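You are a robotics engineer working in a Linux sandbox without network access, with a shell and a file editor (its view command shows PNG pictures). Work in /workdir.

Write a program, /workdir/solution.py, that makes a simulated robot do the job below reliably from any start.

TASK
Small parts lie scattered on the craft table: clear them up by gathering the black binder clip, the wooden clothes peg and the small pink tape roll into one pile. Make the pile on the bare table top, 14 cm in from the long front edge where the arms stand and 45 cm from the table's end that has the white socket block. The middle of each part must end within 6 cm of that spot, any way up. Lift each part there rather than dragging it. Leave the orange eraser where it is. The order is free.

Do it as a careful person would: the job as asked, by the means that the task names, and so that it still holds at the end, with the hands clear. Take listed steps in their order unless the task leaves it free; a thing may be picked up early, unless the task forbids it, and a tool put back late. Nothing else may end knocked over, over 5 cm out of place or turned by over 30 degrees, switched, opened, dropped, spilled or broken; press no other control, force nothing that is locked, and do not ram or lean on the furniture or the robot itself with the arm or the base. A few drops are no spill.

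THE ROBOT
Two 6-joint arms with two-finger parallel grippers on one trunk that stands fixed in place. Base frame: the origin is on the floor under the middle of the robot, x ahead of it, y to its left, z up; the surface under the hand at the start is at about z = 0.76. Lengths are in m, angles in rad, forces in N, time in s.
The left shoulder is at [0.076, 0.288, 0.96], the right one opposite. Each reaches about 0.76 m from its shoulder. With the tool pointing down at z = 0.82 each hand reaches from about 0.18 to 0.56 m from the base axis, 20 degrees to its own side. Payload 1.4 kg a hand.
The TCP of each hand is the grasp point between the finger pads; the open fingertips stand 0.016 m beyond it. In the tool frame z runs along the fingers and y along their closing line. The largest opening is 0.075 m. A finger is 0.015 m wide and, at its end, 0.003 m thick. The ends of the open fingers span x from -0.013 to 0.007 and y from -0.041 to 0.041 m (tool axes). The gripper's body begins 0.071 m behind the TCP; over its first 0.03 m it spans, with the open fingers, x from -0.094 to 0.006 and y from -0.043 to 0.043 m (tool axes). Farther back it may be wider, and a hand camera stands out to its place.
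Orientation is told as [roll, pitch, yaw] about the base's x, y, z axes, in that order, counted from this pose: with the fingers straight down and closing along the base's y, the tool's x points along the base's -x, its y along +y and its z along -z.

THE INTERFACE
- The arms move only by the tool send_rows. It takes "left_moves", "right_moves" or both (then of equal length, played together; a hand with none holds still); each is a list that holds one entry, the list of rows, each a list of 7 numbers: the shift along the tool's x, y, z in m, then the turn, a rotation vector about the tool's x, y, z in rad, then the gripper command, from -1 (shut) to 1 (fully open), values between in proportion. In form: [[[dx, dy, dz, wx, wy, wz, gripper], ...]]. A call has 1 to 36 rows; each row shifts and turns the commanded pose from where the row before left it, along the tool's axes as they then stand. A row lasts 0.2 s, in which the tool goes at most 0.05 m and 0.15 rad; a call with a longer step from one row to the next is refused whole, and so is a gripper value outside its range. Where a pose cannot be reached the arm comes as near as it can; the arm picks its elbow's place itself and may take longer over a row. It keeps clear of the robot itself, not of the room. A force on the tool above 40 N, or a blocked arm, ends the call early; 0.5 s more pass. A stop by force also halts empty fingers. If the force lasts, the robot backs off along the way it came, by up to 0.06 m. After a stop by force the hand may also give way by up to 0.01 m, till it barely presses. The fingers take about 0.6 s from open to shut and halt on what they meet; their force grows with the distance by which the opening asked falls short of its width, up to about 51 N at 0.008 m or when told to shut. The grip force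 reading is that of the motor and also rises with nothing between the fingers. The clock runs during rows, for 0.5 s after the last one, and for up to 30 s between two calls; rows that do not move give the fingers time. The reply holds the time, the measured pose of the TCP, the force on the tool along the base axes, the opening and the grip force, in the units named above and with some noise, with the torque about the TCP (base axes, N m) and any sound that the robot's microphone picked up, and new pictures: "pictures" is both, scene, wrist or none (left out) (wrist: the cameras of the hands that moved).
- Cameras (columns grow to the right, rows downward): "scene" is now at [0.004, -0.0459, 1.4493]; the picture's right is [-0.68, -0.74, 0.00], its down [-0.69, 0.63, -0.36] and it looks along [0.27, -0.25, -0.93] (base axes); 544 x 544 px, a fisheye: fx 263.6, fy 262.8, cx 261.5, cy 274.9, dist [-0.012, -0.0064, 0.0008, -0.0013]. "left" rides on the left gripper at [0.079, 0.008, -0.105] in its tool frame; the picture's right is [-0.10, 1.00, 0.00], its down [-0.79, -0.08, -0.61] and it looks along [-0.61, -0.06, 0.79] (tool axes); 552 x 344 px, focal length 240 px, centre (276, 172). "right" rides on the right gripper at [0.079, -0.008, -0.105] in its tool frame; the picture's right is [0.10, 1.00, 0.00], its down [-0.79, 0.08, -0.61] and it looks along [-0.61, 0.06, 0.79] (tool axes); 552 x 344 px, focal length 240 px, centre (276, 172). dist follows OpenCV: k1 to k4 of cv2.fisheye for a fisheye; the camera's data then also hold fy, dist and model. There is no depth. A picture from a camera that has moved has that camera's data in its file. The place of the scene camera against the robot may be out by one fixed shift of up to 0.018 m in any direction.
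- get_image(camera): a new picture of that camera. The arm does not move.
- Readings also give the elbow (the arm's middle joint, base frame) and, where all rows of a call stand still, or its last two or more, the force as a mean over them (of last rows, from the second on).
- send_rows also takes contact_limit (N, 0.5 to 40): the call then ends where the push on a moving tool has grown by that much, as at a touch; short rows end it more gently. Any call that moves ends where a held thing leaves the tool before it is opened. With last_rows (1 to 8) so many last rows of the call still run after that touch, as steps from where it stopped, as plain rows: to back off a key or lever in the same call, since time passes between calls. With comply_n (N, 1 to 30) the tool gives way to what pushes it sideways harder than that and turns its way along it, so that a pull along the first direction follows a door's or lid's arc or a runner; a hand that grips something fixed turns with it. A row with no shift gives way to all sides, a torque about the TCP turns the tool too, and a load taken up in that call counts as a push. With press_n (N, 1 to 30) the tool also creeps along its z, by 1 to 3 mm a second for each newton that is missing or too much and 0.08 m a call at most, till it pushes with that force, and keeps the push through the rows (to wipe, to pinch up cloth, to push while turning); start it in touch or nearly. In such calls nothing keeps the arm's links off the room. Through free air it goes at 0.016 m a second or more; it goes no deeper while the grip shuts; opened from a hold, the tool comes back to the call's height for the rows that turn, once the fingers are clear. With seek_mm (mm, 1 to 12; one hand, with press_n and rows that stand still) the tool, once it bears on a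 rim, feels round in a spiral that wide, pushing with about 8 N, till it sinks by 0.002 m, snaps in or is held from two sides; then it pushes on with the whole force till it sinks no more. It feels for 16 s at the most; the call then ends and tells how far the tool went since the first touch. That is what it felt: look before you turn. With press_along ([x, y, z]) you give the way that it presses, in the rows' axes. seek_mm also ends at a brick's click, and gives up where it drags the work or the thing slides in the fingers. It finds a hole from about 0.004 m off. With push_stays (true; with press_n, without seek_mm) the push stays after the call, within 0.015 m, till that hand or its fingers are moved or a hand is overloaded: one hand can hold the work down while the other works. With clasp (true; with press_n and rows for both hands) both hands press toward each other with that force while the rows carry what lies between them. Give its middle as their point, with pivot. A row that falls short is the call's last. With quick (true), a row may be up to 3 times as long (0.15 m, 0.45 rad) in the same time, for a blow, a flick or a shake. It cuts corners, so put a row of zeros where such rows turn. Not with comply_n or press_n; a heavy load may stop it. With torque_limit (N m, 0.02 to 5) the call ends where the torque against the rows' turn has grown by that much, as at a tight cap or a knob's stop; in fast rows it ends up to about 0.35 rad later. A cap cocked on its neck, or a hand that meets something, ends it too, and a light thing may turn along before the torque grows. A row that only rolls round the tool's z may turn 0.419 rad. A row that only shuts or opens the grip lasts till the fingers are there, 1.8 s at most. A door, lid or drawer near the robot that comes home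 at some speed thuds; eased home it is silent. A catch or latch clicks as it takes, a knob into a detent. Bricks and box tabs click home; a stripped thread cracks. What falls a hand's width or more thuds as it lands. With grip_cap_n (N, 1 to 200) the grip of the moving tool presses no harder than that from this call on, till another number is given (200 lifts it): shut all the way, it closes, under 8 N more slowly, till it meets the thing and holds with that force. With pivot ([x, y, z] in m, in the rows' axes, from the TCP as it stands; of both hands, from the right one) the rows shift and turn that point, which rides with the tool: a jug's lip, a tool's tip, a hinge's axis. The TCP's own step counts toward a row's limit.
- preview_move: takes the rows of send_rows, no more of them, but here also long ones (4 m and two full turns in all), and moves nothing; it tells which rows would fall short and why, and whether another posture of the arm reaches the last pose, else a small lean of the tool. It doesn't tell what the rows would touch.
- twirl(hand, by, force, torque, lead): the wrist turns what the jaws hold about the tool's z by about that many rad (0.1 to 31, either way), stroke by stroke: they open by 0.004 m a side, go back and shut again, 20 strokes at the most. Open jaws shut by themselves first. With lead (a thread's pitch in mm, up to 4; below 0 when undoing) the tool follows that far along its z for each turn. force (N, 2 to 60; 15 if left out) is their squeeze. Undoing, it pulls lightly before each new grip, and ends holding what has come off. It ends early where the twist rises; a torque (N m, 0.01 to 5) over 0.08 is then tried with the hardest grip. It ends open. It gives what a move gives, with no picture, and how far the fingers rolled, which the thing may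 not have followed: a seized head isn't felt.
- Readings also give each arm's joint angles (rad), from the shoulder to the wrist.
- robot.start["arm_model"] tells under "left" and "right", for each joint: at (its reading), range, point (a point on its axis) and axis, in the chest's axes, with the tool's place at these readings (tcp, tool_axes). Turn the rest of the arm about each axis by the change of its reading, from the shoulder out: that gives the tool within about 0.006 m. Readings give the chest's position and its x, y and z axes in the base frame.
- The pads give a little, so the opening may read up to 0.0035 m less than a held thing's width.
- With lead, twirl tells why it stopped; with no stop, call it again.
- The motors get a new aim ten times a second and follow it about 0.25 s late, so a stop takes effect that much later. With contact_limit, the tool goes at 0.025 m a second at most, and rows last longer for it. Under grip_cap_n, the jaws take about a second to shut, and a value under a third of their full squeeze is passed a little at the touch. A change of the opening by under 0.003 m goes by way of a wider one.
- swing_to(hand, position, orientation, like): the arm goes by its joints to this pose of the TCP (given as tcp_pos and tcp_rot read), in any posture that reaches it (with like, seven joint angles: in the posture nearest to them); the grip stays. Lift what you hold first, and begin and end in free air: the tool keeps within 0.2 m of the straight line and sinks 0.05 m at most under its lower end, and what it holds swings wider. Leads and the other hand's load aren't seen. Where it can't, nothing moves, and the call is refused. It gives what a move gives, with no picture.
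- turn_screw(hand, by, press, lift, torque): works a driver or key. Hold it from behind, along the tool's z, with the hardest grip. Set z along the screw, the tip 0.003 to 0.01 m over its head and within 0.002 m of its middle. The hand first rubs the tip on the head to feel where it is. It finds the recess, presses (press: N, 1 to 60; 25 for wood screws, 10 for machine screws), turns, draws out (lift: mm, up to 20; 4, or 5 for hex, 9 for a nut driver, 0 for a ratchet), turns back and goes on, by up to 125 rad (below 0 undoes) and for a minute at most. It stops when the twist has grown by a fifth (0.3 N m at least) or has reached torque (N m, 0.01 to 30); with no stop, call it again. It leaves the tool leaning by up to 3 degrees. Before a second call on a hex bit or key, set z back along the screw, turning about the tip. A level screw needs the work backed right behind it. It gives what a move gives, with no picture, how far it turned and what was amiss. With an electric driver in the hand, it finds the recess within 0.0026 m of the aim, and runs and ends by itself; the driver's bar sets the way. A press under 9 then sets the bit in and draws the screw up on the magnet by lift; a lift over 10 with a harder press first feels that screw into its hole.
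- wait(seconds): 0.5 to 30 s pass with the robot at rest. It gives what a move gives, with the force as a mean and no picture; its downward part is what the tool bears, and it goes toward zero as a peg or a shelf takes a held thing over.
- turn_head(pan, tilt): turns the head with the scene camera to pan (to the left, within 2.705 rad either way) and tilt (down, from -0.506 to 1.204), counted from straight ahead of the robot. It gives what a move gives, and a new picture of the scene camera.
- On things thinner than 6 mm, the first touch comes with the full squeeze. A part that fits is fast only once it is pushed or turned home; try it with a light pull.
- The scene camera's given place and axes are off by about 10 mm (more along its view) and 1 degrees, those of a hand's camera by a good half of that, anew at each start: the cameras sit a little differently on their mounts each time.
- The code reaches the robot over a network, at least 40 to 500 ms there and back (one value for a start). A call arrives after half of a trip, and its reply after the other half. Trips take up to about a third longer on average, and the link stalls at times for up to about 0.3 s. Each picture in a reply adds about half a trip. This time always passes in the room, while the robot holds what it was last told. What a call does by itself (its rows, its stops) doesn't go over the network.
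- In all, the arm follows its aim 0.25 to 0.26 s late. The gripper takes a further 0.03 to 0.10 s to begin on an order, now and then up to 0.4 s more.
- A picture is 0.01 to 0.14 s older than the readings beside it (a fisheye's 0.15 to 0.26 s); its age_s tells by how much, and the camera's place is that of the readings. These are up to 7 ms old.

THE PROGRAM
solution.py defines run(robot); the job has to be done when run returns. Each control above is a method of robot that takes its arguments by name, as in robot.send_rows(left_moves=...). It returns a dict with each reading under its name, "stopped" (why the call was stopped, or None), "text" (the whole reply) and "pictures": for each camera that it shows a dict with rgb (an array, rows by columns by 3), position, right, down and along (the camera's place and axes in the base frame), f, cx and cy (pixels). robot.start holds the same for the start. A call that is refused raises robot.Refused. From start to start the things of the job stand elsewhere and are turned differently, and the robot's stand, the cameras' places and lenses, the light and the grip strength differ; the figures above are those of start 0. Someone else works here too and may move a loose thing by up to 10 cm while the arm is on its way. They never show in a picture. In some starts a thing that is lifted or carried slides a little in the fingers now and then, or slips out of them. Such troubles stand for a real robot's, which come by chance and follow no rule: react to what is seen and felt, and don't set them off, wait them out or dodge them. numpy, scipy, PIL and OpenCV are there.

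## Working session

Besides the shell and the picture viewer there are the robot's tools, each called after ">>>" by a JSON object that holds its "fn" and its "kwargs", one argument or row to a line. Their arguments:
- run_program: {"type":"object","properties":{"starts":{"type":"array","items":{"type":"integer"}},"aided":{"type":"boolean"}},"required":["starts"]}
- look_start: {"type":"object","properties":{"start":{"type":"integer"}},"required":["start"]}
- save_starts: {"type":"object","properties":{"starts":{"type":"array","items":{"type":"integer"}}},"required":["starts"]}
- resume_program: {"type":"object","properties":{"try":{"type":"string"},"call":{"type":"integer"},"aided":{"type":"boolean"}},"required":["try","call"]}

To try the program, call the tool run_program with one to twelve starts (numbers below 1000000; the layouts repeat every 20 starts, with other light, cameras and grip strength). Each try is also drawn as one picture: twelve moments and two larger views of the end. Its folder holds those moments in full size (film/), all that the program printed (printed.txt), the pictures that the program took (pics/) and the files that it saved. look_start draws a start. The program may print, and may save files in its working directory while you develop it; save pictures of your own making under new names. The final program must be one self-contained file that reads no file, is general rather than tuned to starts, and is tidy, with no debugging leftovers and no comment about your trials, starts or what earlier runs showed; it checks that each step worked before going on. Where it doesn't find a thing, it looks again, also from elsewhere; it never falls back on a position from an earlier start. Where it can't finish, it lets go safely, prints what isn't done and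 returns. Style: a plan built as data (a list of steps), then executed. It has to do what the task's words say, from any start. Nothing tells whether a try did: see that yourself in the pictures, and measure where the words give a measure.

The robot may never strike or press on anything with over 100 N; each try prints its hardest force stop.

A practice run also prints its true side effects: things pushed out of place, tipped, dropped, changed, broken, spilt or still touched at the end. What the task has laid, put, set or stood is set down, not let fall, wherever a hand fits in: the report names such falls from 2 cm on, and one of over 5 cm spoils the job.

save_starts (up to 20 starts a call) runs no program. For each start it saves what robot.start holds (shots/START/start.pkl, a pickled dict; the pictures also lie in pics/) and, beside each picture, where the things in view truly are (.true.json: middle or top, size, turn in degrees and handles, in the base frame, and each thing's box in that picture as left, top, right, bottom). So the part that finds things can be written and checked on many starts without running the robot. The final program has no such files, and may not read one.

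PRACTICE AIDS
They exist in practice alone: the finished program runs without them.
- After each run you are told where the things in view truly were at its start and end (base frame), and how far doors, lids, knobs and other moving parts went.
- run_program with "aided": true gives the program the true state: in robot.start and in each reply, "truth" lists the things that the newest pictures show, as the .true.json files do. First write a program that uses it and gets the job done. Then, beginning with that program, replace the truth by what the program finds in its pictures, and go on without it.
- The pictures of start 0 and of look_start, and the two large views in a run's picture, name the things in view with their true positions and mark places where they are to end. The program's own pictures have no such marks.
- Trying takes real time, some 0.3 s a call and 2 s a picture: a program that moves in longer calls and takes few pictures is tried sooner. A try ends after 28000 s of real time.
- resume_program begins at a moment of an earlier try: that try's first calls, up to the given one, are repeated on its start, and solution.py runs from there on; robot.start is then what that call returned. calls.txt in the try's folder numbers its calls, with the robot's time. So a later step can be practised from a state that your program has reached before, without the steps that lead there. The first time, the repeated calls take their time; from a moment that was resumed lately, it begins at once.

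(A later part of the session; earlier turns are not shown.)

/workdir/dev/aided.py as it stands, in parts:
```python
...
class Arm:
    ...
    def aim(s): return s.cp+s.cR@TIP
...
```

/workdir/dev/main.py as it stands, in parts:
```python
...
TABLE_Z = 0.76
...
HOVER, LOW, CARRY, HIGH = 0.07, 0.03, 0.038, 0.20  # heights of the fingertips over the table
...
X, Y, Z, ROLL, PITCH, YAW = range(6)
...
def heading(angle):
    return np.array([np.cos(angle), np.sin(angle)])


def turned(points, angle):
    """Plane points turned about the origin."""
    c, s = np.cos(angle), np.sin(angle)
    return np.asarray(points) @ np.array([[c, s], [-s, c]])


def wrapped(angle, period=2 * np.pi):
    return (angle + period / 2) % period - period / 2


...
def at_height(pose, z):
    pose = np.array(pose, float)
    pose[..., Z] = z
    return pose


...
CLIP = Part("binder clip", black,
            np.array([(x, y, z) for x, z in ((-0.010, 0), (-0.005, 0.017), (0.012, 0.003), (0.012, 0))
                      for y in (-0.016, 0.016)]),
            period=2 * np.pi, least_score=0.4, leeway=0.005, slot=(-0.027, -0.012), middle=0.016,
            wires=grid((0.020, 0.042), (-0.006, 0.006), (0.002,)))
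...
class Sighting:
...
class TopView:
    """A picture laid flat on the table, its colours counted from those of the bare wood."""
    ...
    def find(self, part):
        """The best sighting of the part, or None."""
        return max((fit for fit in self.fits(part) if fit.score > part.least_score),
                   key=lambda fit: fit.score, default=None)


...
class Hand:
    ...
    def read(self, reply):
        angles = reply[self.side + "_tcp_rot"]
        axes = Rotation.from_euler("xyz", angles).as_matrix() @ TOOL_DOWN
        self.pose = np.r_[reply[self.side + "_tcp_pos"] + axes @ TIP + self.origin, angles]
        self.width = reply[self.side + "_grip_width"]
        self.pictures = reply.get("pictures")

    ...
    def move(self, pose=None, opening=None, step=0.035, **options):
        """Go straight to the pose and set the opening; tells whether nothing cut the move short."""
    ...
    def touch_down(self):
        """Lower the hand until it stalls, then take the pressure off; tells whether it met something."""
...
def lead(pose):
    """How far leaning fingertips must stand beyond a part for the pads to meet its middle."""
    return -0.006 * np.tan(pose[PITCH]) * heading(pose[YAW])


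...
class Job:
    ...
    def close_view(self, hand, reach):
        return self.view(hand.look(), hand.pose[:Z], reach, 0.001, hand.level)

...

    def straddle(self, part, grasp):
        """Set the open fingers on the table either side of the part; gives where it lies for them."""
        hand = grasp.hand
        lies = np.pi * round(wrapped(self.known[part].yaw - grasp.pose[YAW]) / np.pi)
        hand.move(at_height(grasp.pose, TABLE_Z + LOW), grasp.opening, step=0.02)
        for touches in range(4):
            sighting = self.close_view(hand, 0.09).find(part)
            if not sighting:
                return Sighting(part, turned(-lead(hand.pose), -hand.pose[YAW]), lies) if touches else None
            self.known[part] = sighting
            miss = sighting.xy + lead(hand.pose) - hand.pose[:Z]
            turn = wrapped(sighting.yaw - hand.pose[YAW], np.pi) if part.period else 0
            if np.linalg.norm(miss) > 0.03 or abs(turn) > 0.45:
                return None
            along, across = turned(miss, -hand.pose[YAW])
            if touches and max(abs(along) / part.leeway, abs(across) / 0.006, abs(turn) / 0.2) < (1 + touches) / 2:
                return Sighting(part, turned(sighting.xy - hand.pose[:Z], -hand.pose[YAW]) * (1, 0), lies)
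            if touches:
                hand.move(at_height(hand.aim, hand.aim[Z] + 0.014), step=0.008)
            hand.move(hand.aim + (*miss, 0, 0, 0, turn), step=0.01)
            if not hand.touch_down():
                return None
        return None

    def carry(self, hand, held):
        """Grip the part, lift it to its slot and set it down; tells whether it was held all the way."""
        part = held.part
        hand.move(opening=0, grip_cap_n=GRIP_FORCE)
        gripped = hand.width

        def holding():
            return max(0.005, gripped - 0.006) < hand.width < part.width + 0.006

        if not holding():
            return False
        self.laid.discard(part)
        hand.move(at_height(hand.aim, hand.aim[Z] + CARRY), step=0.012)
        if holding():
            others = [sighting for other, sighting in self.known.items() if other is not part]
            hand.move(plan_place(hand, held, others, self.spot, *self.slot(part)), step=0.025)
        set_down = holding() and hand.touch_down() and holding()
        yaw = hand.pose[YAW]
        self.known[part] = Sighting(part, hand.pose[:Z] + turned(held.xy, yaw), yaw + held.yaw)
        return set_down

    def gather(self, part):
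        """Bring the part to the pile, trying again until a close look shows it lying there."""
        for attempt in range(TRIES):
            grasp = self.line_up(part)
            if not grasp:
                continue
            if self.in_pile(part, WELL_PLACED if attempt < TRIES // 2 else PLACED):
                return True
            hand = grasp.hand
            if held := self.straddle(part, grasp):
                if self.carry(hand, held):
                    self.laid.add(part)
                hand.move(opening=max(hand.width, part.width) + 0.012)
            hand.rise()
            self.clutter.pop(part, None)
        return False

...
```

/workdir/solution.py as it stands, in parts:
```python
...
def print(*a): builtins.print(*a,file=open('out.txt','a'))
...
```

View /workdir/pics/a.png

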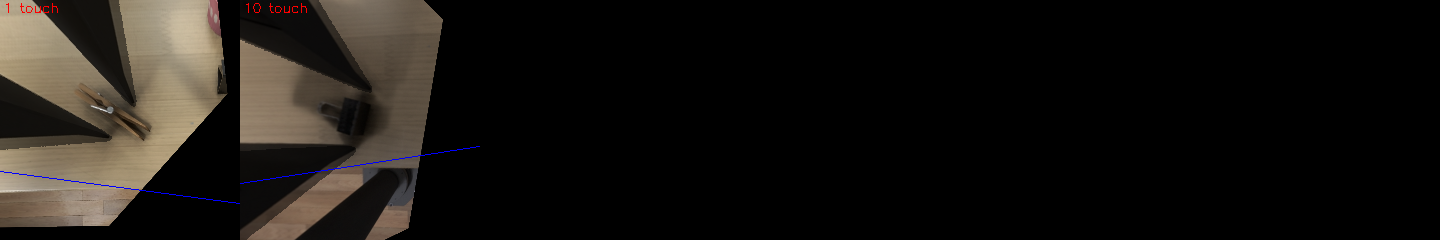

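```bash
cd /workdir/dev; python - <<'E'
s=open('main.py').read()
a=s.index("    def straddle(self");b=s.index("    def carry(self")
new='''    def straddle(self, part, grasp, follow):
        """Set the open fingers on the table either side of the part; gives where it lies for them.

        If it shows farther off than follow, the grasp has to be planned anew.
        """
        hand = grasp.hand
        lies = np.pi * round(wrapped(self.known[part].yaw - grasp.pose[YAW]) / np.pi)
        hand.move(at_height(grasp.pose, TABLE_Z + LOW), grasp.opening, step=0.02)
        touches = 0
        for _ in range(6):
            sighting = self.close_view(hand, 0.09).find(part)
            if not sighting:
                return Sighting(part, turned(-lead(hand.pose), -hand.pose[YAW]), lies) if touches else None
            self.known[part] = sighting
            miss = sighting.xy + lead(hand.pose) - hand.pose[:Z]
            turn = wrapped(sighting.yaw - hand.pose[YAW], np.pi) if part.period else 0
            if np.linalg.norm(miss) > follow or abs(turn) > 0.45:
                return None
            along, across = turned(miss, -hand.pose[YAW])
            if touches and max(abs(along) / part.leeway, abs(across) / 0.006, abs(turn) / 0.2) < (1 + touches) / 2:
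                return Sighting(part, turned(sighting.xy - hand.pose[:Z], -hand.pose[YAW]) * (1, 0), lies)
            near = np.linalg.norm(miss) < 0.018
            if touches:
                hand.move(at_height(hand.aim, hand.aim[Z] + (0.014 if near else LOW)), step=0.008)
            hand.move(hand.aim + (*miss, 0, 0, 0, turn), step=0.01)
            if near and not hand.touch_down():
                return None
            touches = touches + 1 if near else 0
        return None

'''
s=s[:a]+new+s[b:]
s=s.replace("self.straddle(part, grasp):","self.straddle(part, grasp, follow=0.06 if attempt else 0.03):")
open('main.py','w').write(s)
E
time python t5.py scene,survey,hover,low,touch,rise,check; sed -n 1,60p aided.py
```

```text
bad 006_start5 left [ 0.1  1.2 -0.1 -1.2] [ 3.2  1.4 -2.9]
time 0.6146254328899203
scene tape roll true [0.28, 0.29, 0.3, 0.31, 0.31, 0.32] med 0.33 false [0, 0, 0, 0, 0, 0] yawerr [0.0, 0.0, 0.0, 0.0, 0.0]
scene binder clip true [0.48, 0.51, 0.53, 0.54, 0.54, 0.55] med 0.55 false [0.24, 0.24, 0.17, 0.17, 0.17, 0.17] yawerr [179.0, 176.0, 169.0, 165.0, 165.0]
scene clothes peg true [0.24, 0.29, 0.33, 0.37, 0.39, 0.42] med 0.49 false [0.11, 0.0, 0.0, 0.0, 0.0, 0.0] yawerr [4.0, 3.0, 3.0, 3.0, 3.0]
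survey tape roll true [0.25, 0.25, 0.26, 0.29, 0.36, 0.4] med 0.53 false [0, 0, 0, 0, 0, 0] yawerr [0.0, 0.0, 0.0, 0.0, 0.0]
survey binder clip true [0.24, 0.32, 0.44, 0.53, 0.53, 0.54] med 0.69 false [0.3, 0.29, 0.28, 0.27, 0.26, 0.26] yawerr [179.0, 177.0, 176.0, 168.0, 67.0]
survey clothes peg true [0.4, 0.44, 0.51, 0.53, 0.55, 0.58] med 0.65 false [0.25, 0.21, 0.15, 0.15, 0.12, 0.11] yawerr [7.0, 6.0, 6.0, 5.0, 3.0]
hover tape roll true [0.22, 0.39, 0.6, 0.62, 0.63, 0.66] med 0.76 false [0, 0, 0, 0, 0, 0] yawerr [0.0, 0.0, 0.0, 0.0, 0.0]
hover binder clip true [0.0, 0.72, 0.81, 0.83, 0.83, 0.85] med 0.86 false [0.25, 0.25, 0.23, 0.22, 0.2, 0.18] yawerr [6.0, 4.0, 4.0, 3.0, 2.0]
hover clothes peg true [0.52, 0.55, 0.56, 0.56, 0.56, 0.57] med 0.60 false [0.23, 0.15, 0.13, 0.13, 0.11, 0.1] yawerr [3.0, 3.0, 3.0, 3.0, 2.0]
low tape roll true [0.26, 0.34, 0.52, 0.63, 0.63, 0.65] med 0.73 false [0, 0, 0, 0, 0, 0] yawerr [0.0, 0.0, 0.0, 0.0, 0.0]
low binder clip true [0.59, 0.63, 0.72, 0.72, 0.74, 0.8] med 0.85 false [0.29, 0.25, 0.23, 0.21, 0.17, 0.16] yawerr [6.0, 5.0, 4.0, 4.0, 4.0]
low clothes peg true [0.5, 0.5, 0.52, 0.54, 0.58, 0.6] med 0.60 false [0.22, 0.21, 0.21, 0.16, 0.14, 0.12] yawerr [3.0, 3.0, 3.0, 2.0, 2.0]
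touch tape roll true [0.39, 0.53, 0.53, 0.53, 0.54, 0.6] med 0.62 false [0, 0, 0, 0, 0, 0] yawerr [0.0, 0.0, 0.0, 0.0, 0.0]
touch binder clip true [0.45, 0.5, 0.51, 0.54, 0.63, 0.63] med 0.74 false [0.26, 0.2, 0.19, 0.17, 0.17, 0.17] yawerr [176.0, 174.0, 6.0, 5.0, 5.0]
touch clothes peg true [0.37, 0.44, 0.45, 0.48, 0.54, 0.54] med 0.55 false [0.22, 0.2, 0.19, 0.16, 0.14, 0.14] yawerr [5.0, 4.0, 2.0, 2.0, 2.0]
rise tape roll true [0.37, 0.42, 0.48, 0.55, 0.56, 0.67] med 0.70 false [0, 0, 0, 0, 0, 0] yawerr [0.0, 0.0, 0.0, 0.0, 0.0]
rise binder clip true [0.43, 0.47, 0.59, 0.62, 0.65, 0.69] med 0.73 false [0.26, 0.25, 0.25, 0.25, 0.24, 0.24] yawerr [7.0, 6.0, 4.0, 3.0, 2.0]
rise clothes peg true [0.45, 0.5, 0.53, 0.54, 0.55, 0.56] med 0.59 false [0.22, 0.17, 0.17, 0.16, 0.15, 0.15] yawerr [4.0, 3.0, 3.0, 3.0, 2.0]
check tape roll true [0.0, 0.47, 0.47, 0.51, 0.52, 0.52] med 0.63 false [0, 0, 0, 0, 0, 0] yawerr [0.0, 0.0, 0.0, 0.0, 0.0]
check binder clip true [0.0, 0.56, 0.58, 0.62, 0.65, 0.67] med 0.77 false [0.45, 0.19, 0.17, 0.13, 0.13, 0.0] yawerr [5.0, 5.0, 4.0, 4.0, 3.0]
check clothes peg true [0.36, 0.39, 0.43, 0.5, 0.51, 0.52] med 0.56 false [0, 0, 0, 0, 0, 0] yawerr [3.0, 3.0, 3.0, 2.0, 2.0]
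import numpy as np, pickle
from scipy.spatial.transform import Rotation as Rot
np.set_printoptions(precision=4,suppress=True,linewidth=200)
DOWN=np.diag([-1.,1.,-1.])
TIP=np.array([-0.002,0,0.016])
UP=np.array([0,0,1.])
def rot(v): return Rot.from_rotvec(v).as_matrix()
def ori(yaw,tilt): return rot([0,0,yaw])@rot([0,-tilt,0])@DOWN
def unit(a): return np.array([np.cos(a),np.sin(a),0])
def wrap(a): return (a+np.pi)%(2*np.pi)-np.pi
LOG=[]
import builtins
def print(*a): builtins.print(*a,file=open('out.txt','a'))
class Arm:
    def __init__(s,robot,side):
        s.r=robot;s.side=side;s.take(robot.start);s.cp,s.cR=s.p.copy(),s.R.copy();s.g=0.075
        m=robot.start['arm_model'][side];k=[0,1,3,4,5,6]
        s.at,s.rng,s.pt,s.ax=(np.array(m[n])[k] for n in('at','range','point','axis'))
        s.pt=s.pt+robot.start['chest position'];s.tcp0=np.array(m['tcp'])+robot.start['chest position'];s.R0=np.array(m['tool_axes']).T
    def ik(s,P,R):
        P=np.atleast_2d(P);R=np.reshape(R,(-1,3,3));q=np.tile(s.at,(len(P),1))
        lo,hi=s.rng[:,0]+0.12,s.rng[:,1]-0.12;lo[2]=0.6
        for it in range(25):
            A=np.tile(np.eye(3),(len(P),1,1));t=np.zeros((len(P),3));ax=[];pt=[]
            for i in range(6):
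                ax.append(A@s.ax[i]);pt.append(A@s.pt[i]+t)
                A=A@rot(np.outer(q[:,i]-s.at[i],s.ax[i]));t=pt[-1]-A@s.pt[i]
            p=A@s.tcp0+t
            e=np.c_[P-p,0.2*Rot.from_matrix(R@(A@s.R0).transpose(0,2,1)).as_rotvec()]
            J=np.stack([np.c_[np.cross(a,p-o),0.2*a] for a,o in zip(ax,pt)],-1)
            dq=np.linalg.solve(J.transpose(0,2,1)@J+1e-4*np.eye(6),(J.transpose(0,2,1)@e[...,None]))[...,0]
            q=np.clip(q+np.clip(dq,-.4,.4),lo,hi)
        return np.linalg.norm(e,axis=1)<0.001
    def take(s,o):
        s.o=o;s.p=np.array(o[s.side+'_tcp_pos']);s.R=Rot.from_euler('xyz',o[s.side+'_tcp_rot']).as_matrix()@DOWN
        s.tip=s.p+s.R@TIP;s.w=o[s.side+'_grip_width']
    def go(s,tip,R=None,g=None,step=0.035,hold=0,tag='',**kw):
        R=s.cR if R is None else R
        s.g=s.g if g is None else g
        g=float(s.g/0.075*2-1)
        p=np.array(tip,float)-R@TIP
        w=Rot.from_matrix(s.cR.T@R).as_rotvec()
        n=max(1,int(np.ceil(max(np.linalg.norm(p-s.cp)/step,np.linalg.norm(w)/0.12))))
        rows=[];Rc=s.cR
        for i in range(n):
            rows.append([*map(float,Rc.T@(p-s.cp)/n),*map(float,w/n),g]);Rc=Rc@rot(w/n)
        rows+=[[0,0,0,0,0,0,g]]*hold
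        o=s.r.send_rows(**{s.side+'_moves':[rows]},**kw)
        s.cp,s.cR=p,R;s.take(o);LOG.append((s.side,tag,p,R,o))
        print(s.side,tag,'t',o['time'],'tip',s.tip,'err',((s.p-p)*1000).round(1),'rerr',np.degrees(Rot.from_matrix(s.R@R.T).as_rotvec()).round(1),'F',o[s.side+'_wrist_force'],'w',s.w,o[s.side+'_finger_force'],o['stopped'],o['text'].split('head pan')[1].split('\n')[1:])
        if o['stopped'] or 'out of reach' in o['text']: print('RESYNC');s.cp,s.cR=s.p.copy(),s.R.copy()
        for t in o.get('truth',[]): TH[t['name']]=t
        return o
    def view(s,tip,yaw,tilt,**kw):
        ts=tilt+np.radians(np.arange(0,50,2.5));Rs=np.array([ori(yaw,t) for t in ts])
        ok=s.ik(np.array(tip)-Rs@TIP,Rs)
        if not ok.any(): print('NOVIEW');return
        print('tilt',np.degrees(ts[np.argmax(ok)]))
        return s.go(tip,Rs[np.argmax(ok)],hold=1,**kw)
    @property
real	1m42.705s
user	3m14.590s
sys	0m1.019s
```

```bash
cd /workdir/dev; cat > logpatch.py <<'E'


# ================= dev logging
import pickle as _pk, time as _tm
np.set_printoptions(precision=3, suppress=True, linewidth=220)
_LOG, _TH, _VIEWS, _T = [], {}, [], [0.0]
_NAMES = {'tape roll': 'paper tape roll', 'binder clip': 'binder clip', 'clothes peg': 'clothes peg'}
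def _p(*a):
    print('%6.1f' % _T[0], *a, file=open('out.txt', 'a'))
class _Robot:
    def __init__(s, r):
        s._r = r; s.start = r.start; s.Refused = r.Refused
        for t in r.start.get('truth', []): _TH[t['name']] = t
    def __getattr__(s, name):
        def call(**kw):
            o = getattr(s._r, name)(**kw)
            _T[0] = o.get('time', _T[0])
            for t in o.get('truth', []): _TH[t['name']] = t
            _LOG.append((name, kw, {k: v for k, v in o.items() if k != 'pictures'}))
            if o.get('stopped') or 'out of reach' in o['text']: _p('   !!', o.get('stopped'), o['text'].split('head pan')[-1].split('\n')[1:])
            return o
        return call
def _true(part):
    t = _TH.get(_NAMES[part.name])
    if t is None: return None
    c = np.array(t['centre'][:2]); y = np.radians(t['yaw'])
    if part is CLIP: y += np.pi / 2; c = c - 0.016 * heading(y)
    return Sighting(part, c, y)
def _fmt(r):
    if isinstance(r, Sighting): return '<%s %s %.0f s%.2f>' % (r.part.name, r.xy, np.degrees(r.yaw), r.score)
    if isinstance(r, Grasp): return '<%s %s %s o%.3f>' % (r.hand.side, r.pose[:3], np.degrees(r.pose[3:]).round(), r.opening)
    if isinstance(r, Edge): return '<edge %s %.1f>' % (r.xy, np.degrees(r.inward))
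    if isinstance(r, Part): return r.name
    if isinstance(r, Hand): return r.side
    if isinstance(r, (TopView, dict)): return '..'
    return str(r)
def _trace(cls, name, after=None):
    f = getattr(cls, name)
    def g(self, *a, **k):
        if cls is Job: _p('>', name, *map(_fmt, a))
        r = f(self, *a, **k)
        _p('<' if cls is Job else '   ', name, *map(_fmt, a), '->', _fmt(r), after(self, r, *a) if after else '')
        return r
    setattr(cls, name, g)
def _goal():
    t = _TH.get('front table edge')
    return t and np.array(t['top'][:2]) + (0.005, -0.4)
for _n in ('search', 'line_up', 'straddle', 'carry', 'gather', 'check_pile', 'let_go'): _trace(Job, _n)
for _n in ('find_table', 'measure_spot'): _trace(Job, _n, lambda j, r: ('spot', j.spot, 'goal', _goal()) if j.edges else '')
_trace(Hand, 'calibrate', lambda h, r: h.mount)
_trace(Hand, 'shift_frame')
_trace(Hand, 'touch_down', lambda h, r: (h.side, h.pose[:3], h.width))
_trace(Hand, 'hover', lambda h, r, *a: (h.side, h.pose[:3], np.degrees(h.pose[3:]).round()))
_trace(TopView, 'find_edge')
_init, _find, _set = TopView.__init__, TopView.find, TopView.set_table
def _init2(s, picture, centre, reach, cell, level, edges):
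    s.rec = dict(t=_T[0], pic=picture, centre=np.array(centre), reach=reach, cell=cell, level=level, edges0=list((e.xy, e.inward) for e in edges), th=dict(_TH), found=[])
    _VIEWS.append(s.rec); _p('    view', len(_VIEWS) - 1)
    _init(s, picture, centre, reach, cell, level, edges)
def _set2(s, edges):
    s.rec['edges'] = [(e.xy, e.inward) for e in edges]; _set(s, edges)
def _find2(s, part):
    r = _find(s, part); T = _true(part)
    s.rec['found'].append((part.name, r and (r.xy, r.yaw, r.score)))
    _p('    find', part.name, _fmt(r), 'true', _fmt(T), 'err', r and T and ((r.xy - T.xy) * 1000).round())
    return r
TopView.__init__, TopView.find, TopView.set_table = _init2, _find2, _set2
_run = run
def run(robot):
    t0 = _tm.process_time()
    try: _run(_Robot(robot))
    finally:
        _pk.dump((_LOG, _VIEWS), open('log2.pkl', 'wb'))
        print('cpu', round(_tm.process_time() - t0), 'robot time', _T[0], 'calls', len(_LOG), 'views', len(_VIEWS), 'goal', _goal())
E
cat > build.sh <<'E'
#!/bin/sh
cd /workdir/dev; if [ "$1" = clean ]; then cp main.py ../solution.py; else cat main.py logpatch.py > ../solution.py; fi
E
chmod +x build.sh; ./build.sh; cd ..; python -c "import solution"
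```

```text
(no output)
```

>>> {"fn": "run_program", "kwargs": {
  "starts": [21,22],
  "aided": true
}}

```text
start 21: the program ran to its end; ended at 278 s after 137 calls; force stops 0; side effects: none; picture: runs/007_start21/film.png
truly, at the start (base frame, m): paper tape roll middle [0.621, -0.031, 0.767], turned -108.0 degrees; front table edge top [0.515, 0.4, 0.76], turned -90.0 degrees; binder clip middle [0.536, -0.27, 0.768], turned -137.0 degrees; clothes peg middle [0.455, 0.105, 0.764], turned 54.0 degrees; sponge middle [0.71, -0.17, 0.776]; eraser middle [0.595, 0.14, 0.765], turned -90.0 degrees; paint rag middle [0.715, -0.335, 0.762], its own corners [[0.645, -0.273, 0.76], [0.644, -0.28, 0.762], [0.648, -0.279, 0.764], [0.652, -0.275, 0.765]], 27% lying open; mixing saucer middle [0.725, -0.04, 0.768], turned -90.0 degrees
truly, at the end (base frame, m): paper tape roll middle [0.557, -0.019, 0.767], turned -130.0 degrees; front table edge top [0.515, 0.4, 0.76], turned -90.0 degrees; binder clip middle [0.494, -0.019, 0.768], turned -88.0 degrees; clothes peg middle [0.525, 0.017, 0.764], turned -2.0 degrees
truly, parts that move: small spray bottle trigger turns from 0 (shut) to 20 (open) degrees: -0 at the start, -0 to -0 on the way, -0 at the end; heat tool switch slides from 0 (shut) to 12 (open) mm: 0 at the start, 0 to 0 on the way, 0 at the end
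done: calibrate the hand cameras
done: find the table
done: measure the spot for the pile
done: lay the tape roll on the pile
done: lay the binder clip on the pile
done: lay the clothes peg on the pile
done: check the pile
done: take the hands clear
cpu 24 robot time 277.8 calls 137 views 34 goal [0.52 0.  ]

start 22: the program ran to its end; ended at 232 s after 118 calls; force stops 0; side effects: none; picture: runs/007_start22/film.png
truly, at the start (base frame, m): paper tape roll middle [0.514, -0.042, 0.767], turned -4.0 degrees; front table edge top [0.465, 0.45, 0.76], turned -90.0 degrees; binder clip middle [0.466, -0.133, 0.768], turned -74.0 degrees; clothes peg middle [0.341, 0.256, 0.764], turned -102.0 degrees; eraser middle [0.545, 0.19, 0.765], turned -90.0 degrees; brush cap middle [0.65, 0.143, 0.768], turned 10.0 degrees
truly, at the end (base frame, m): paper tape roll middle [0.508, 0.019, 0.767], turned -31.0 degrees; front table edge top [0.465, 0.45, 0.76], turned -90.0 degrees; binder clip middle [0.447, 0.029, 0.768], turned -92.0 degrees; clothes peg middle [0.492, 0.07, 0.764], turned -179.0 degrees; eraser middle [0.545, 0.19, 0.765], turned -90.0 degrees
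truly, parts that move: small spray bottle trigger turns from 0 (shut) to 20 (open) degrees: -0 at the start, -0 to -0 on the way, -0 at the end; heat tool switch slides from 0 (shut) to 12 (open) mm: 0 at the start, 0 to 0 on the way, 0 at the end
done: calibrate the hand cameras
done: find the table
done: measure the spot for the pile
done: lay the tape roll on the pile
done: lay the binder clip on the pile
done: lay the clothes peg on the pile
done: check the pile
done: take the hands clear
cpu 20 robot time 231.8 calls 118 views 28 goal [0.47 0.05]
```

```bash
cd /workdir; cat runs/007_start22/out.txt | cut -c1-210
```

```text
   2.5     hover [0.27 0.42] 0.2 -> True ('left', array([0.267, 0.42 , 0.958]), array([0., 0., 0.]))
   6.0     hover [0.32 0.27] 0.2 -> True ('left', array([0.316, 0.269, 0.959]), array([-0., -8.,  0.]))
   9.7     hover [0.33 0.09] 0.2 -> True ('left', array([0.328, 0.09 , 0.964]), array([-0., -9.,  0.]))
  10.9     calibrate -> True [ 0.005  0.002 -0.007]
  14.1     hover [0.27 0.42] 0.2 -> True ('left', array([0.269, 0.42 , 0.961]), array([0., 0., 0.]))
  17.6     hover [ 0.32 -0.27] 0.2 -> True ('right', array([ 0.317, -0.269,  0.959]), array([ 0., -8.,  0.]))
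  21.2     hover [ 0.33 -0.09] 0.2 -> True ('right', array([ 0.33, -0.09,  0.96]), array([ 1., -8.,  0.]))
  22.4     calibrate -> True [-0.004  0.004  0.003]
  22.4 > find_table
  27.2     hover [ 0.27 -0.42] 0.2 -> True ('right', array([ 0.267, -0.421,  0.959]), array([-0.,  0., -0.]))
  27.2     view 0
  27.2     find_edge <edge [0.33 0.  ] 0.0> 0.13 0.35 <edge [ 0.  -0.3] 90.0> -> <edge [0.312 0.025] 1.0> 
  27.2     find_edge <edge [ 0.42  -0.448] 91.0> 0.15 0.1 <edge [0.312 0.025] 1.0> -> <edge [ 0.428 -0.388] 91.0> 
  27.2 < find_table -> True ('spot', array([0.451, 0.062]), 'goal', array([0.47, 0.05]))
  27.2 > measure_spot
  30.3     hover [ 0.439 -0.388] 0.05 -> True ('right', array([ 0.436, -0.389,  0.812]), array([ 0., -0.,  1.]))
  31.5     view 1
  31.5     find_edge <edge [ 0.436 -0.388] 91.0> 0.08 0.08 <edge [0.312 0.025] 1.0> -> <edge [ 0.444 -0.4  ] 93.5> 
  35.1     hover [ 0.342 -0.002] 0.05 -> True ('right', array([ 0.342, -0.001,  0.815]), array([ 1., -0.,  1.]))
  36.4     view 2
  36.4     find_edge <edge [ 0.312 -0.002] 1.0> 0.08 0.08 <edge [ 0.437 -0.4  ] 91.0> -> <edge [ 0.332 -0.001] 2.5> 
  37.8     hover [ 0.362 -0.001] 0.05 -> True ('right', array([ 0.36 , -0.001,  0.815]), array([ 1., -0.,  1.]))
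  39.1     view 3
  39.1     find_edge <edge [ 0.332 -0.001] 1.0> 0.08 0.08 <edge [ 0.437 -0.4  ] 91.0> -> <edge [ 0.334 -0.001] 2.5> 
  41.7     hover [0.458 0.038] 0.055 -> True ('right', array([0.455, 0.038, 0.819]), array([ -0., -15.,  40.]))
  42.9     view 4
  42.9     find_edge <edge [0.333 0.036] 1.0> 0.06 0.13 <edge [ 0.437 -0.4  ] 91.0> -> <edge [0.332 0.121] 5.0> 
  42.9     find tape roll <tape roll [ 0.527 -0.027] 0 s0.69> true <tape roll [ 0.514 -0.042] -4 s0.00> err [13. 15.]
  42.9     find binder clip None true <binder clip [ 0.451 -0.137] 16 s0.00> err None
  42.9     find clothes peg None true <clothes peg [0.341 0.256] -102 s0.00> err None
  42.9 < measure_spot -> True ('spot', array([0.473, 0.051]), 'goal', array([0.47, 0.05]))
  42.9 > gather tape roll
  42.9 > line_up tape roll
  45.8     hover [ 0.529 -0.026] 0.07 0.5294867146068077 [ 0.    -0.436] 0.073 -> True ('right', array([ 0.528, -0.028,  0.822]), array([ -0., -24.,  30.]))
  47.0     view 5
  47.0     find tape roll <tape roll [ 0.526 -0.033] 0 s0.55> true <tape roll [ 0.514 -0.042] -4 s0.00> err [12.  9.]
  47.0 < line_up tape roll -> <right [ 0.528 -0.031  0.76 ] [  0. -25.  30.] o0.073> 
  47.0 > straddle tape roll <right [ 0.528 -0.031  0.76 ] [  0. -25.  30.] o0.073>
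  50.9     view 6
  50.9     find tape roll <tape roll [ 0.525 -0.034] 0 s0.53> true <tape roll [ 0.514 -0.042] -4 s0.00> err [11.  8.]
  56.7     touch_down -> True ('right', array([ 0.529, -0.033,  0.766]), 0.0751)
  57.9     view 7
  57.9     find tape roll <tape roll [ 0.516 -0.04 ] 0 s0.57> true <tape roll [ 0.514 -0.042] -4 s0.00> err [2. 2.]
  65.1     touch_down -> True ('right', array([ 0.52 , -0.038,  0.766]), 0.0751)
  66.3     view 8
  66.3     find tape roll <tape roll [ 0.515 -0.039] 0 s0.51> true <tape roll [ 0.514 -0.042] -4 s0.00> err [1. 3.]
  66.3 < straddle tape roll <right [ 0.528 -0.031  0.76 ] [  0. -25.  30.] o0.073> -> <tape roll [-0.005  0.   ] 0 s0.00> 
  66.3 > carry right <tape roll [-0.005  0.   ] 0 s0.00>
  78.6     touch_down -> True ('right', array([0.506, 0.041, 0.767]), 0.0413)
  78.6 < carry right <tape roll [-0.005  0.   ] 0 s0.00> -> True 
  81.5 > line_up tape roll
  86.7     hover [ 0.27 -0.42] 0.2 -> True ('right', array([ 0.268, -0.42 ,  0.958]), array([-0., -0.,  0.]))
  90.3     hover [0.456 0.061] 0.055 -> True ('left', array([0.455, 0.062, 0.818]), array([ -0.,  -0., -31.]))
  91.5     view 9
  91.5     find_edge <edge [0.333 0.06 ] 1.0> 0.06 0.13 <edge [ 0.437 -0.4  ] 91.0> -> <edge [ 0.338 -0.02 ] 0.5> 
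  91.5     find tape roll <tape roll [0.509 0.022] 0 s0.61> true <tape roll [0.506 0.034] -36 s0.00> err [  3. -12.]
  91.5     shift_frame [-0.007  0.018] -> None 
  93.3     hover [0.503 0.04 ] 0.07 -0.5312864593346704 [ 0.    -0.262] 0.073 -> True ('left', array([0.503, 0.042, 0.832]), array([ -0., -15., -30.]))
  94.5     view 10
  94.5     find_edge <edge [0.333 0.039] 1.0> 0.06 0.13 <edge [ 0.437 -0.4  ] 91.0> -> None 
  94.5     find tape roll <tape roll [0.506 0.036] 0 s0.57> true <tape roll [0.506 0.034] -36 s0.00> err [-0.  2.]
  94.5 < line_up tape roll -> <left [0.507 0.035 0.76 ] [  0. -20. -32.] o0.073> 
  94.5 < gather tape roll -> True 
  94.5 > gather binder clip
  94.5 > line_up binder clip
  94.5 > search binder clip
  99.3     hover [0.263 0.438] 0.2 -> True ('left', array([0.262, 0.437, 0.954]), array([-0.,  1.,  0.]))
  99.3     view 11
  99.3     find_edge <edge [0.334 0.008] 1.0> 0.06 0.45 <edge [ 0.437 -0.4  ] 91.0> -> <edge [0.315 0.042] 1.5> 
  99.3     find_edge <edge [ 0.491 -0.399] 91.0> 0.06 0.45 <edge [ 0.334 -0.002] 1.0> -> <edge [ 0.534 -0.385] 93.0> 
  99.3     find binder clip <binder clip [ 0.442 -0.131] -6 s0.48> true <binder clip [ 0.451 -0.137] 16 s0.00> err [-9.  6.]
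  99.3     find clothes peg <clothes peg [0.308 0.217] 60 s0.31> true <clothes peg [0.341 0.256] -102 s0.00> err [-33. -39.]
  99.3 < search binder clip -> True 
 104.8     hover [ 0.443 -0.131] 0.07 -0.10471975511965959 [ 0.    -0.262] 0.062 -> True ('right', array([ 0.442, -0.131,  0.831]), array([  0., -15.,  -6.]))
 106.0     view 12
 106.0     find_edge <edge [ 0.336 -0.133] 1.0> 0.06 0.13 <edge [ 0.437 -0.4  ] 91.0> -> None 
 106.0     find binder clip <binder clip [ 0.453 -0.132] 21 s0.87> true <binder clip [ 0.451 -0.137] 16 s0.00> err [3. 5.]
 108.6     hover [ 0.455 -0.131] 0.07 0.3665191429188091 [ 0.    -0.262] 0.062 -> True ('right', array([ 0.453, -0.131,  0.832]), array([ -0., -15.,  21.]))
 109.8     view 13
 109.8     find_edge <edge [ 0.336 -0.133] 1.0> 0.06 0.13 <edge [ 0.437 -0.4  ] 91.0> -> None 
 109.8     find binder clip <binder clip [ 0.456 -0.133] 21 s0.75> true <binder clip [ 0.451 -0.137] 16 s0.00> err [5. 4.]
 109.8 < line_up binder clip -> <right [ 0.457 -0.133  0.76 ] [  0. -15.  21.] o0.062> 
 109.8 > straddle binder clip <right [ 0.457 -0.133  0.76 ] [  0. -15.  21.] o0.062>
 113.4     view 14
 113.4     find_edge <edge [ 0.336 -0.133] 1.0> 0.06 0.09 <edge [ 0.437 -0.4  ] 91.0> -> None 
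 113.4     find binder clip <binder clip [ 0.454 -0.136] 17 s0.60> true <binder clip [ 0.451 -0.137] 16 s0.00> err [3. 1.]
 119.5     touch_down -> True ('right', array([ 0.454, -0.135,  0.763]), 0.0618)
 120.8     view 15
 120.8     find_edge <edge [ 0.336 -0.137] 1.0> 0.06 0.09 <edge [ 0.437 -0.4  ] 91.0> -> None 
 120.8     find binder clip <binder clip [ 0.455 -0.135] 24 s0.41> true <binder clip [ 0.451 -0.137] 16 s0.00> err [5. 2.]
 120.8 < straddle binder clip <right [ 0.457 -0.133  0.76 ] [  0. -15.  21.] o0.062> -> <binder clip [ 0.001 -0.   ] 0 s0.00> 
 120.8 > carry right <binder clip [ 0.001 -0.   ] 0 s0.00>
 129.4    !! stopped in row 9 (right hand): the held thing left the tool; the commanded pose is now the measured one ['stopped in row 9 (right hand): the held thing left the tool; the commanded pose is now the 
 129.4 < carry right <binder clip [ 0.001 -0.   ] 0 s0.00> -> False 
 132.0 > line_up binder clip
 133.7     hover [0.433 0.036] 0.07 0.01900000000000024 [ 0.    -0.262] 0.062 -> True ('right', array([0.429, 0.034, 0.824]), array([ -0., -14.,   1.]))
 134.9     view 16
 134.9     find_edge <edge [0.333 0.032] 1.0> 0.06 0.13 <edge [ 0.437 -0.4  ] 91.0> -> None 
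 134.9     find binder clip <binder clip [ 0.461 -0.021] 174 s0.64> true <binder clip [ 0.454 -0.029] -3 s0.00> err [6. 8.]
 137.3     hover [ 0.462 -0.021] 0.07 -0.10471975511965947 [ 0.    -0.262] 0.062 -> True ('right', array([ 0.46 , -0.022,  0.822]), array([ -1., -15.,  -6.]))
 138.5     view 17
 138.5     find_edge <edge [ 0.334 -0.024] 1.0> 0.06 0.13 <edge [ 0.437 -0.4  ] 91.0> -> None 
 138.5     find binder clip <binder clip [ 0.461 -0.025] 2 s0.85> true <binder clip [ 0.454 -0.029] -3 s0.00> err [7. 4.]
 138.5 < line_up binder clip -> <right [ 0.463 -0.025  0.76 ] [  0. -15.   2.] o0.062> 
 138.5 > straddle binder clip <right [ 0.463 -0.025  0.76 ] [  0. -15.   2.] o0.062>
 142.3     view 18
 142.3     find binder clip <binder clip [ 0.461 -0.026] 2 s0.76> true <binder clip [ 0.454 -0.029] -3 s0.00> err [7. 3.]
 148.4     touch_down -> True ('right', array([ 0.462, -0.026,  0.765]), 0.0621)
 149.6     view 19
 149.6     find_edge <edge [ 0.335 -0.029] 1.0> 0.06 0.09 <edge [ 0.437 -0.4  ] 91.0> -> None 
 149.6     find binder clip <binder clip [ 0.457 -0.026] 2 s0.60> true <binder clip [ 0.454 -0.029] -3 s0.00> err [3. 3.]
 149.6 < straddle binder clip <right [ 0.463 -0.025  0.76 ] [  0. -15.   2.] o0.062> -> <binder clip [-0.005  0.   ] 0 s0.00> 
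 149.6 > carry right <binder clip [-0.005  0.   ] 0 s0.00>
 162.1     touch_down -> True ('right', array([0.438, 0.041, 0.766]), 0.0315)
 162.1 < carry right <binder clip [-0.005  0.   ] 0 s0.00> -> True 
 165.3 > line_up binder clip
 166.9     hover [0.434 0.041] 0.07 0.02100000000000002 [ 0.    -0.262] 0.062 -> True ('right', array([0.432, 0.037, 0.82 ]), array([ -1., -14.,   1.]))
 168.2     view 20
 168.2     find_edge <edge [0.333 0.035] 1.0> 0.06 0.13 <edge [ 0.437 -0.4  ] 91.0> -> None 
 168.2     find binder clip <binder clip [0.434 0.037] 6 s0.81> true <binder clip [0.431 0.03 ] -2 s0.00> err [3. 7.]
 168.2 < line_up binder clip -> <right [0.436 0.037 0.76 ] [  0. -15.   6.] o0.062> 
 168.2 < gather binder clip -> True 
 168.2 > gather clothes peg
 168.2 > line_up clothes peg
 173.5     hover [ 0.27 -0.42] 0.2 -> True ('right', array([ 0.269, -0.42 ,  0.962]), array([-0., -0.,  0.]))
 176.4     hover [0.308 0.218] 0.07 1.0471975511965979 [ 0.    -0.175] 0.041999999999999996 -> True ('left', array([0.306, 0.217, 0.824]), array([ 0., -9., 60.]))
 177.6     view 21
 177.6     find_edge <edge [0.33  0.217] 1.0> 0.06 0.13 <edge [ 0.437 -0.4  ] 91.0> -> <edge [0.33  0.205] 1.5> 
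 177.6     find clothes peg <clothes peg [0.339 0.273] 77 s0.60> true <clothes peg [0.341 0.256] -102 s0.00> err [-2. 17.]
 180.2     hover [0.339 0.274] 0.07 1.3439035240356334 [ 0.    -0.175] 0.041999999999999996 -> True ('left', array([0.338, 0.272, 0.825]), array([  0., -10.,  77.]))
 181.4     view 22
 181.4     find_edge <edge [0.329 0.272] 1.0> 0.06 0.13 <edge [ 0.437 -0.4  ] 91.0> -> <edge [0.328 0.269] 0.5> 
 181.4     find clothes peg <clothes peg [0.34  0.278] 79 s0.49> true <clothes peg [0.341 0.256] -102 s0.00> err [-1. 22.]
 181.4 < line_up clothes peg -> <left [0.34  0.279 0.76 ] [  0. -10.  79.] o0.042> 
 181.4 > straddle clothes peg <left [0.34  0.279 0.76 ] [  0. -10.  79.] o0.042>
 185.2     view 23
 185.2     find_edge <edge [0.329 0.276] 1.0> 0.06 0.09 <edge [ 0.437 -0.4  ] 91.0> -> <edge [0.327 0.248] -0.5> 
 185.2     find clothes peg <clothes peg [0.338 0.278] 79 s0.47> true <clothes peg [0.341 0.256] -102 s0.00> err [-3. 22.]
 191.5     touch_down -> True ('left', array([0.338, 0.278, 0.762]), 0.0417)
 192.7     view 24
 192.7     find_edge <edge [0.329 0.278] 1.0> 0.06 0.09 <edge [ 0.437 -0.4  ] 91.0> -> <edge [0.327 0.24 ] 2.0> 
 192.7     find clothes peg <clothes peg [0.335 0.269] 77 s0.40> true <clothes peg [0.341 0.256] -102 s0.00> err [-6. 13.]
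 192.7 < straddle clothes peg <left [0.34  0.279 0.76 ] [  0. -10.  79.] o0.042> -> <clothes peg [-0.009  0.   ] 0 s0.00> 
 192.7 > carry left <clothes peg [-0.009  0.   ] 0 s0.00>
 206.4     touch_down -> True ('left', array([0.487, 0.079, 0.763]), 0.0118)
 206.4 < carry left <clothes peg [-0.009  0.   ] 0 s0.00> -> True 
 210.0 > line_up clothes peg
 211.7     hover [0.478 0.078] 0.07 0.029999999999999916 [ 0.    -0.175] 0.041999999999999996 -> True ('left', array([0.476, 0.081, 0.814]), array([ 0., -9.,  2.]))
 213.0     view 25
 213.0     find_edge <edge [0.333 0.079] 1.0> 0.06 0.13 <edge [ 0.437 -0.4  ] 91.0> -> None 
 213.0     find clothes peg <clothes peg [0.489 0.077] 0 s0.52> true <clothes peg [0.492 0.07 ] -179 s0.00> err [-3.  7.]
 214.9     hover [0.491 0.077] 0.07 1.1102230246251565e-16 [ 0.    -0.175] 0.032 -> True ('left', array([0.493, 0.075, 0.831]), array([ -0., -11.,   0.]))
 216.1     view 26
 216.1     find_edge <edge [0.333 0.073] 1.0> 0.06 0.13 <edge [ 0.437 -0.4  ] 91.0> -> None 
 216.1     find clothes peg <clothes peg [0.49  0.079] 0 s0.50> true <clothes peg [0.492 0.07 ] -179 s0.00> err [-2.  9.]
 216.1 < line_up clothes peg -> <left [0.491 0.079 0.76 ] [  0. -10.   0.] o0.032> 
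 216.1 < gather clothes peg -> True 
 216.1 > check_pile
 220.8     hover [0.263 0.438] 0.2 -> True ('left', array([0.263, 0.437, 0.952]), array([-0.,  1.,  0.]))
 224.8     hover [0.458 0.038] 0.055 -> True ('right', array([0.459, 0.038, 0.82 ]), array([ -0., -16.,  40.]))
 226.1     view 27
 226.1     find_edge <edge [0.333 0.035] 1.0> 0.06 0.13 <edge [ 0.437 -0.4  ] 91.0> -> None 
 226.1     find tape roll <tape roll [0.51  0.034] 0 s0.66> true <tape roll [0.508 0.019] -31 s0.00> err [ 2. 15.]
 226.1     find binder clip <binder clip [0.436 0.039] 0 s0.94> true <binder clip [0.431 0.03 ] -2 s0.00> err [5. 9.]
 226.1     find clothes peg <clothes peg [0.492 0.083] 6 s0.70> true <clothes peg [0.492 0.07 ] -179 s0.00> err [ 0. 13.]
 226.1 < check_pile -> True 
 231.8     hover [ 0.27 -0.42] 0.2 -> True ('right', array([ 0.27 , -0.419,  0.96 ]), array([-0., -0.,  0.]))
```

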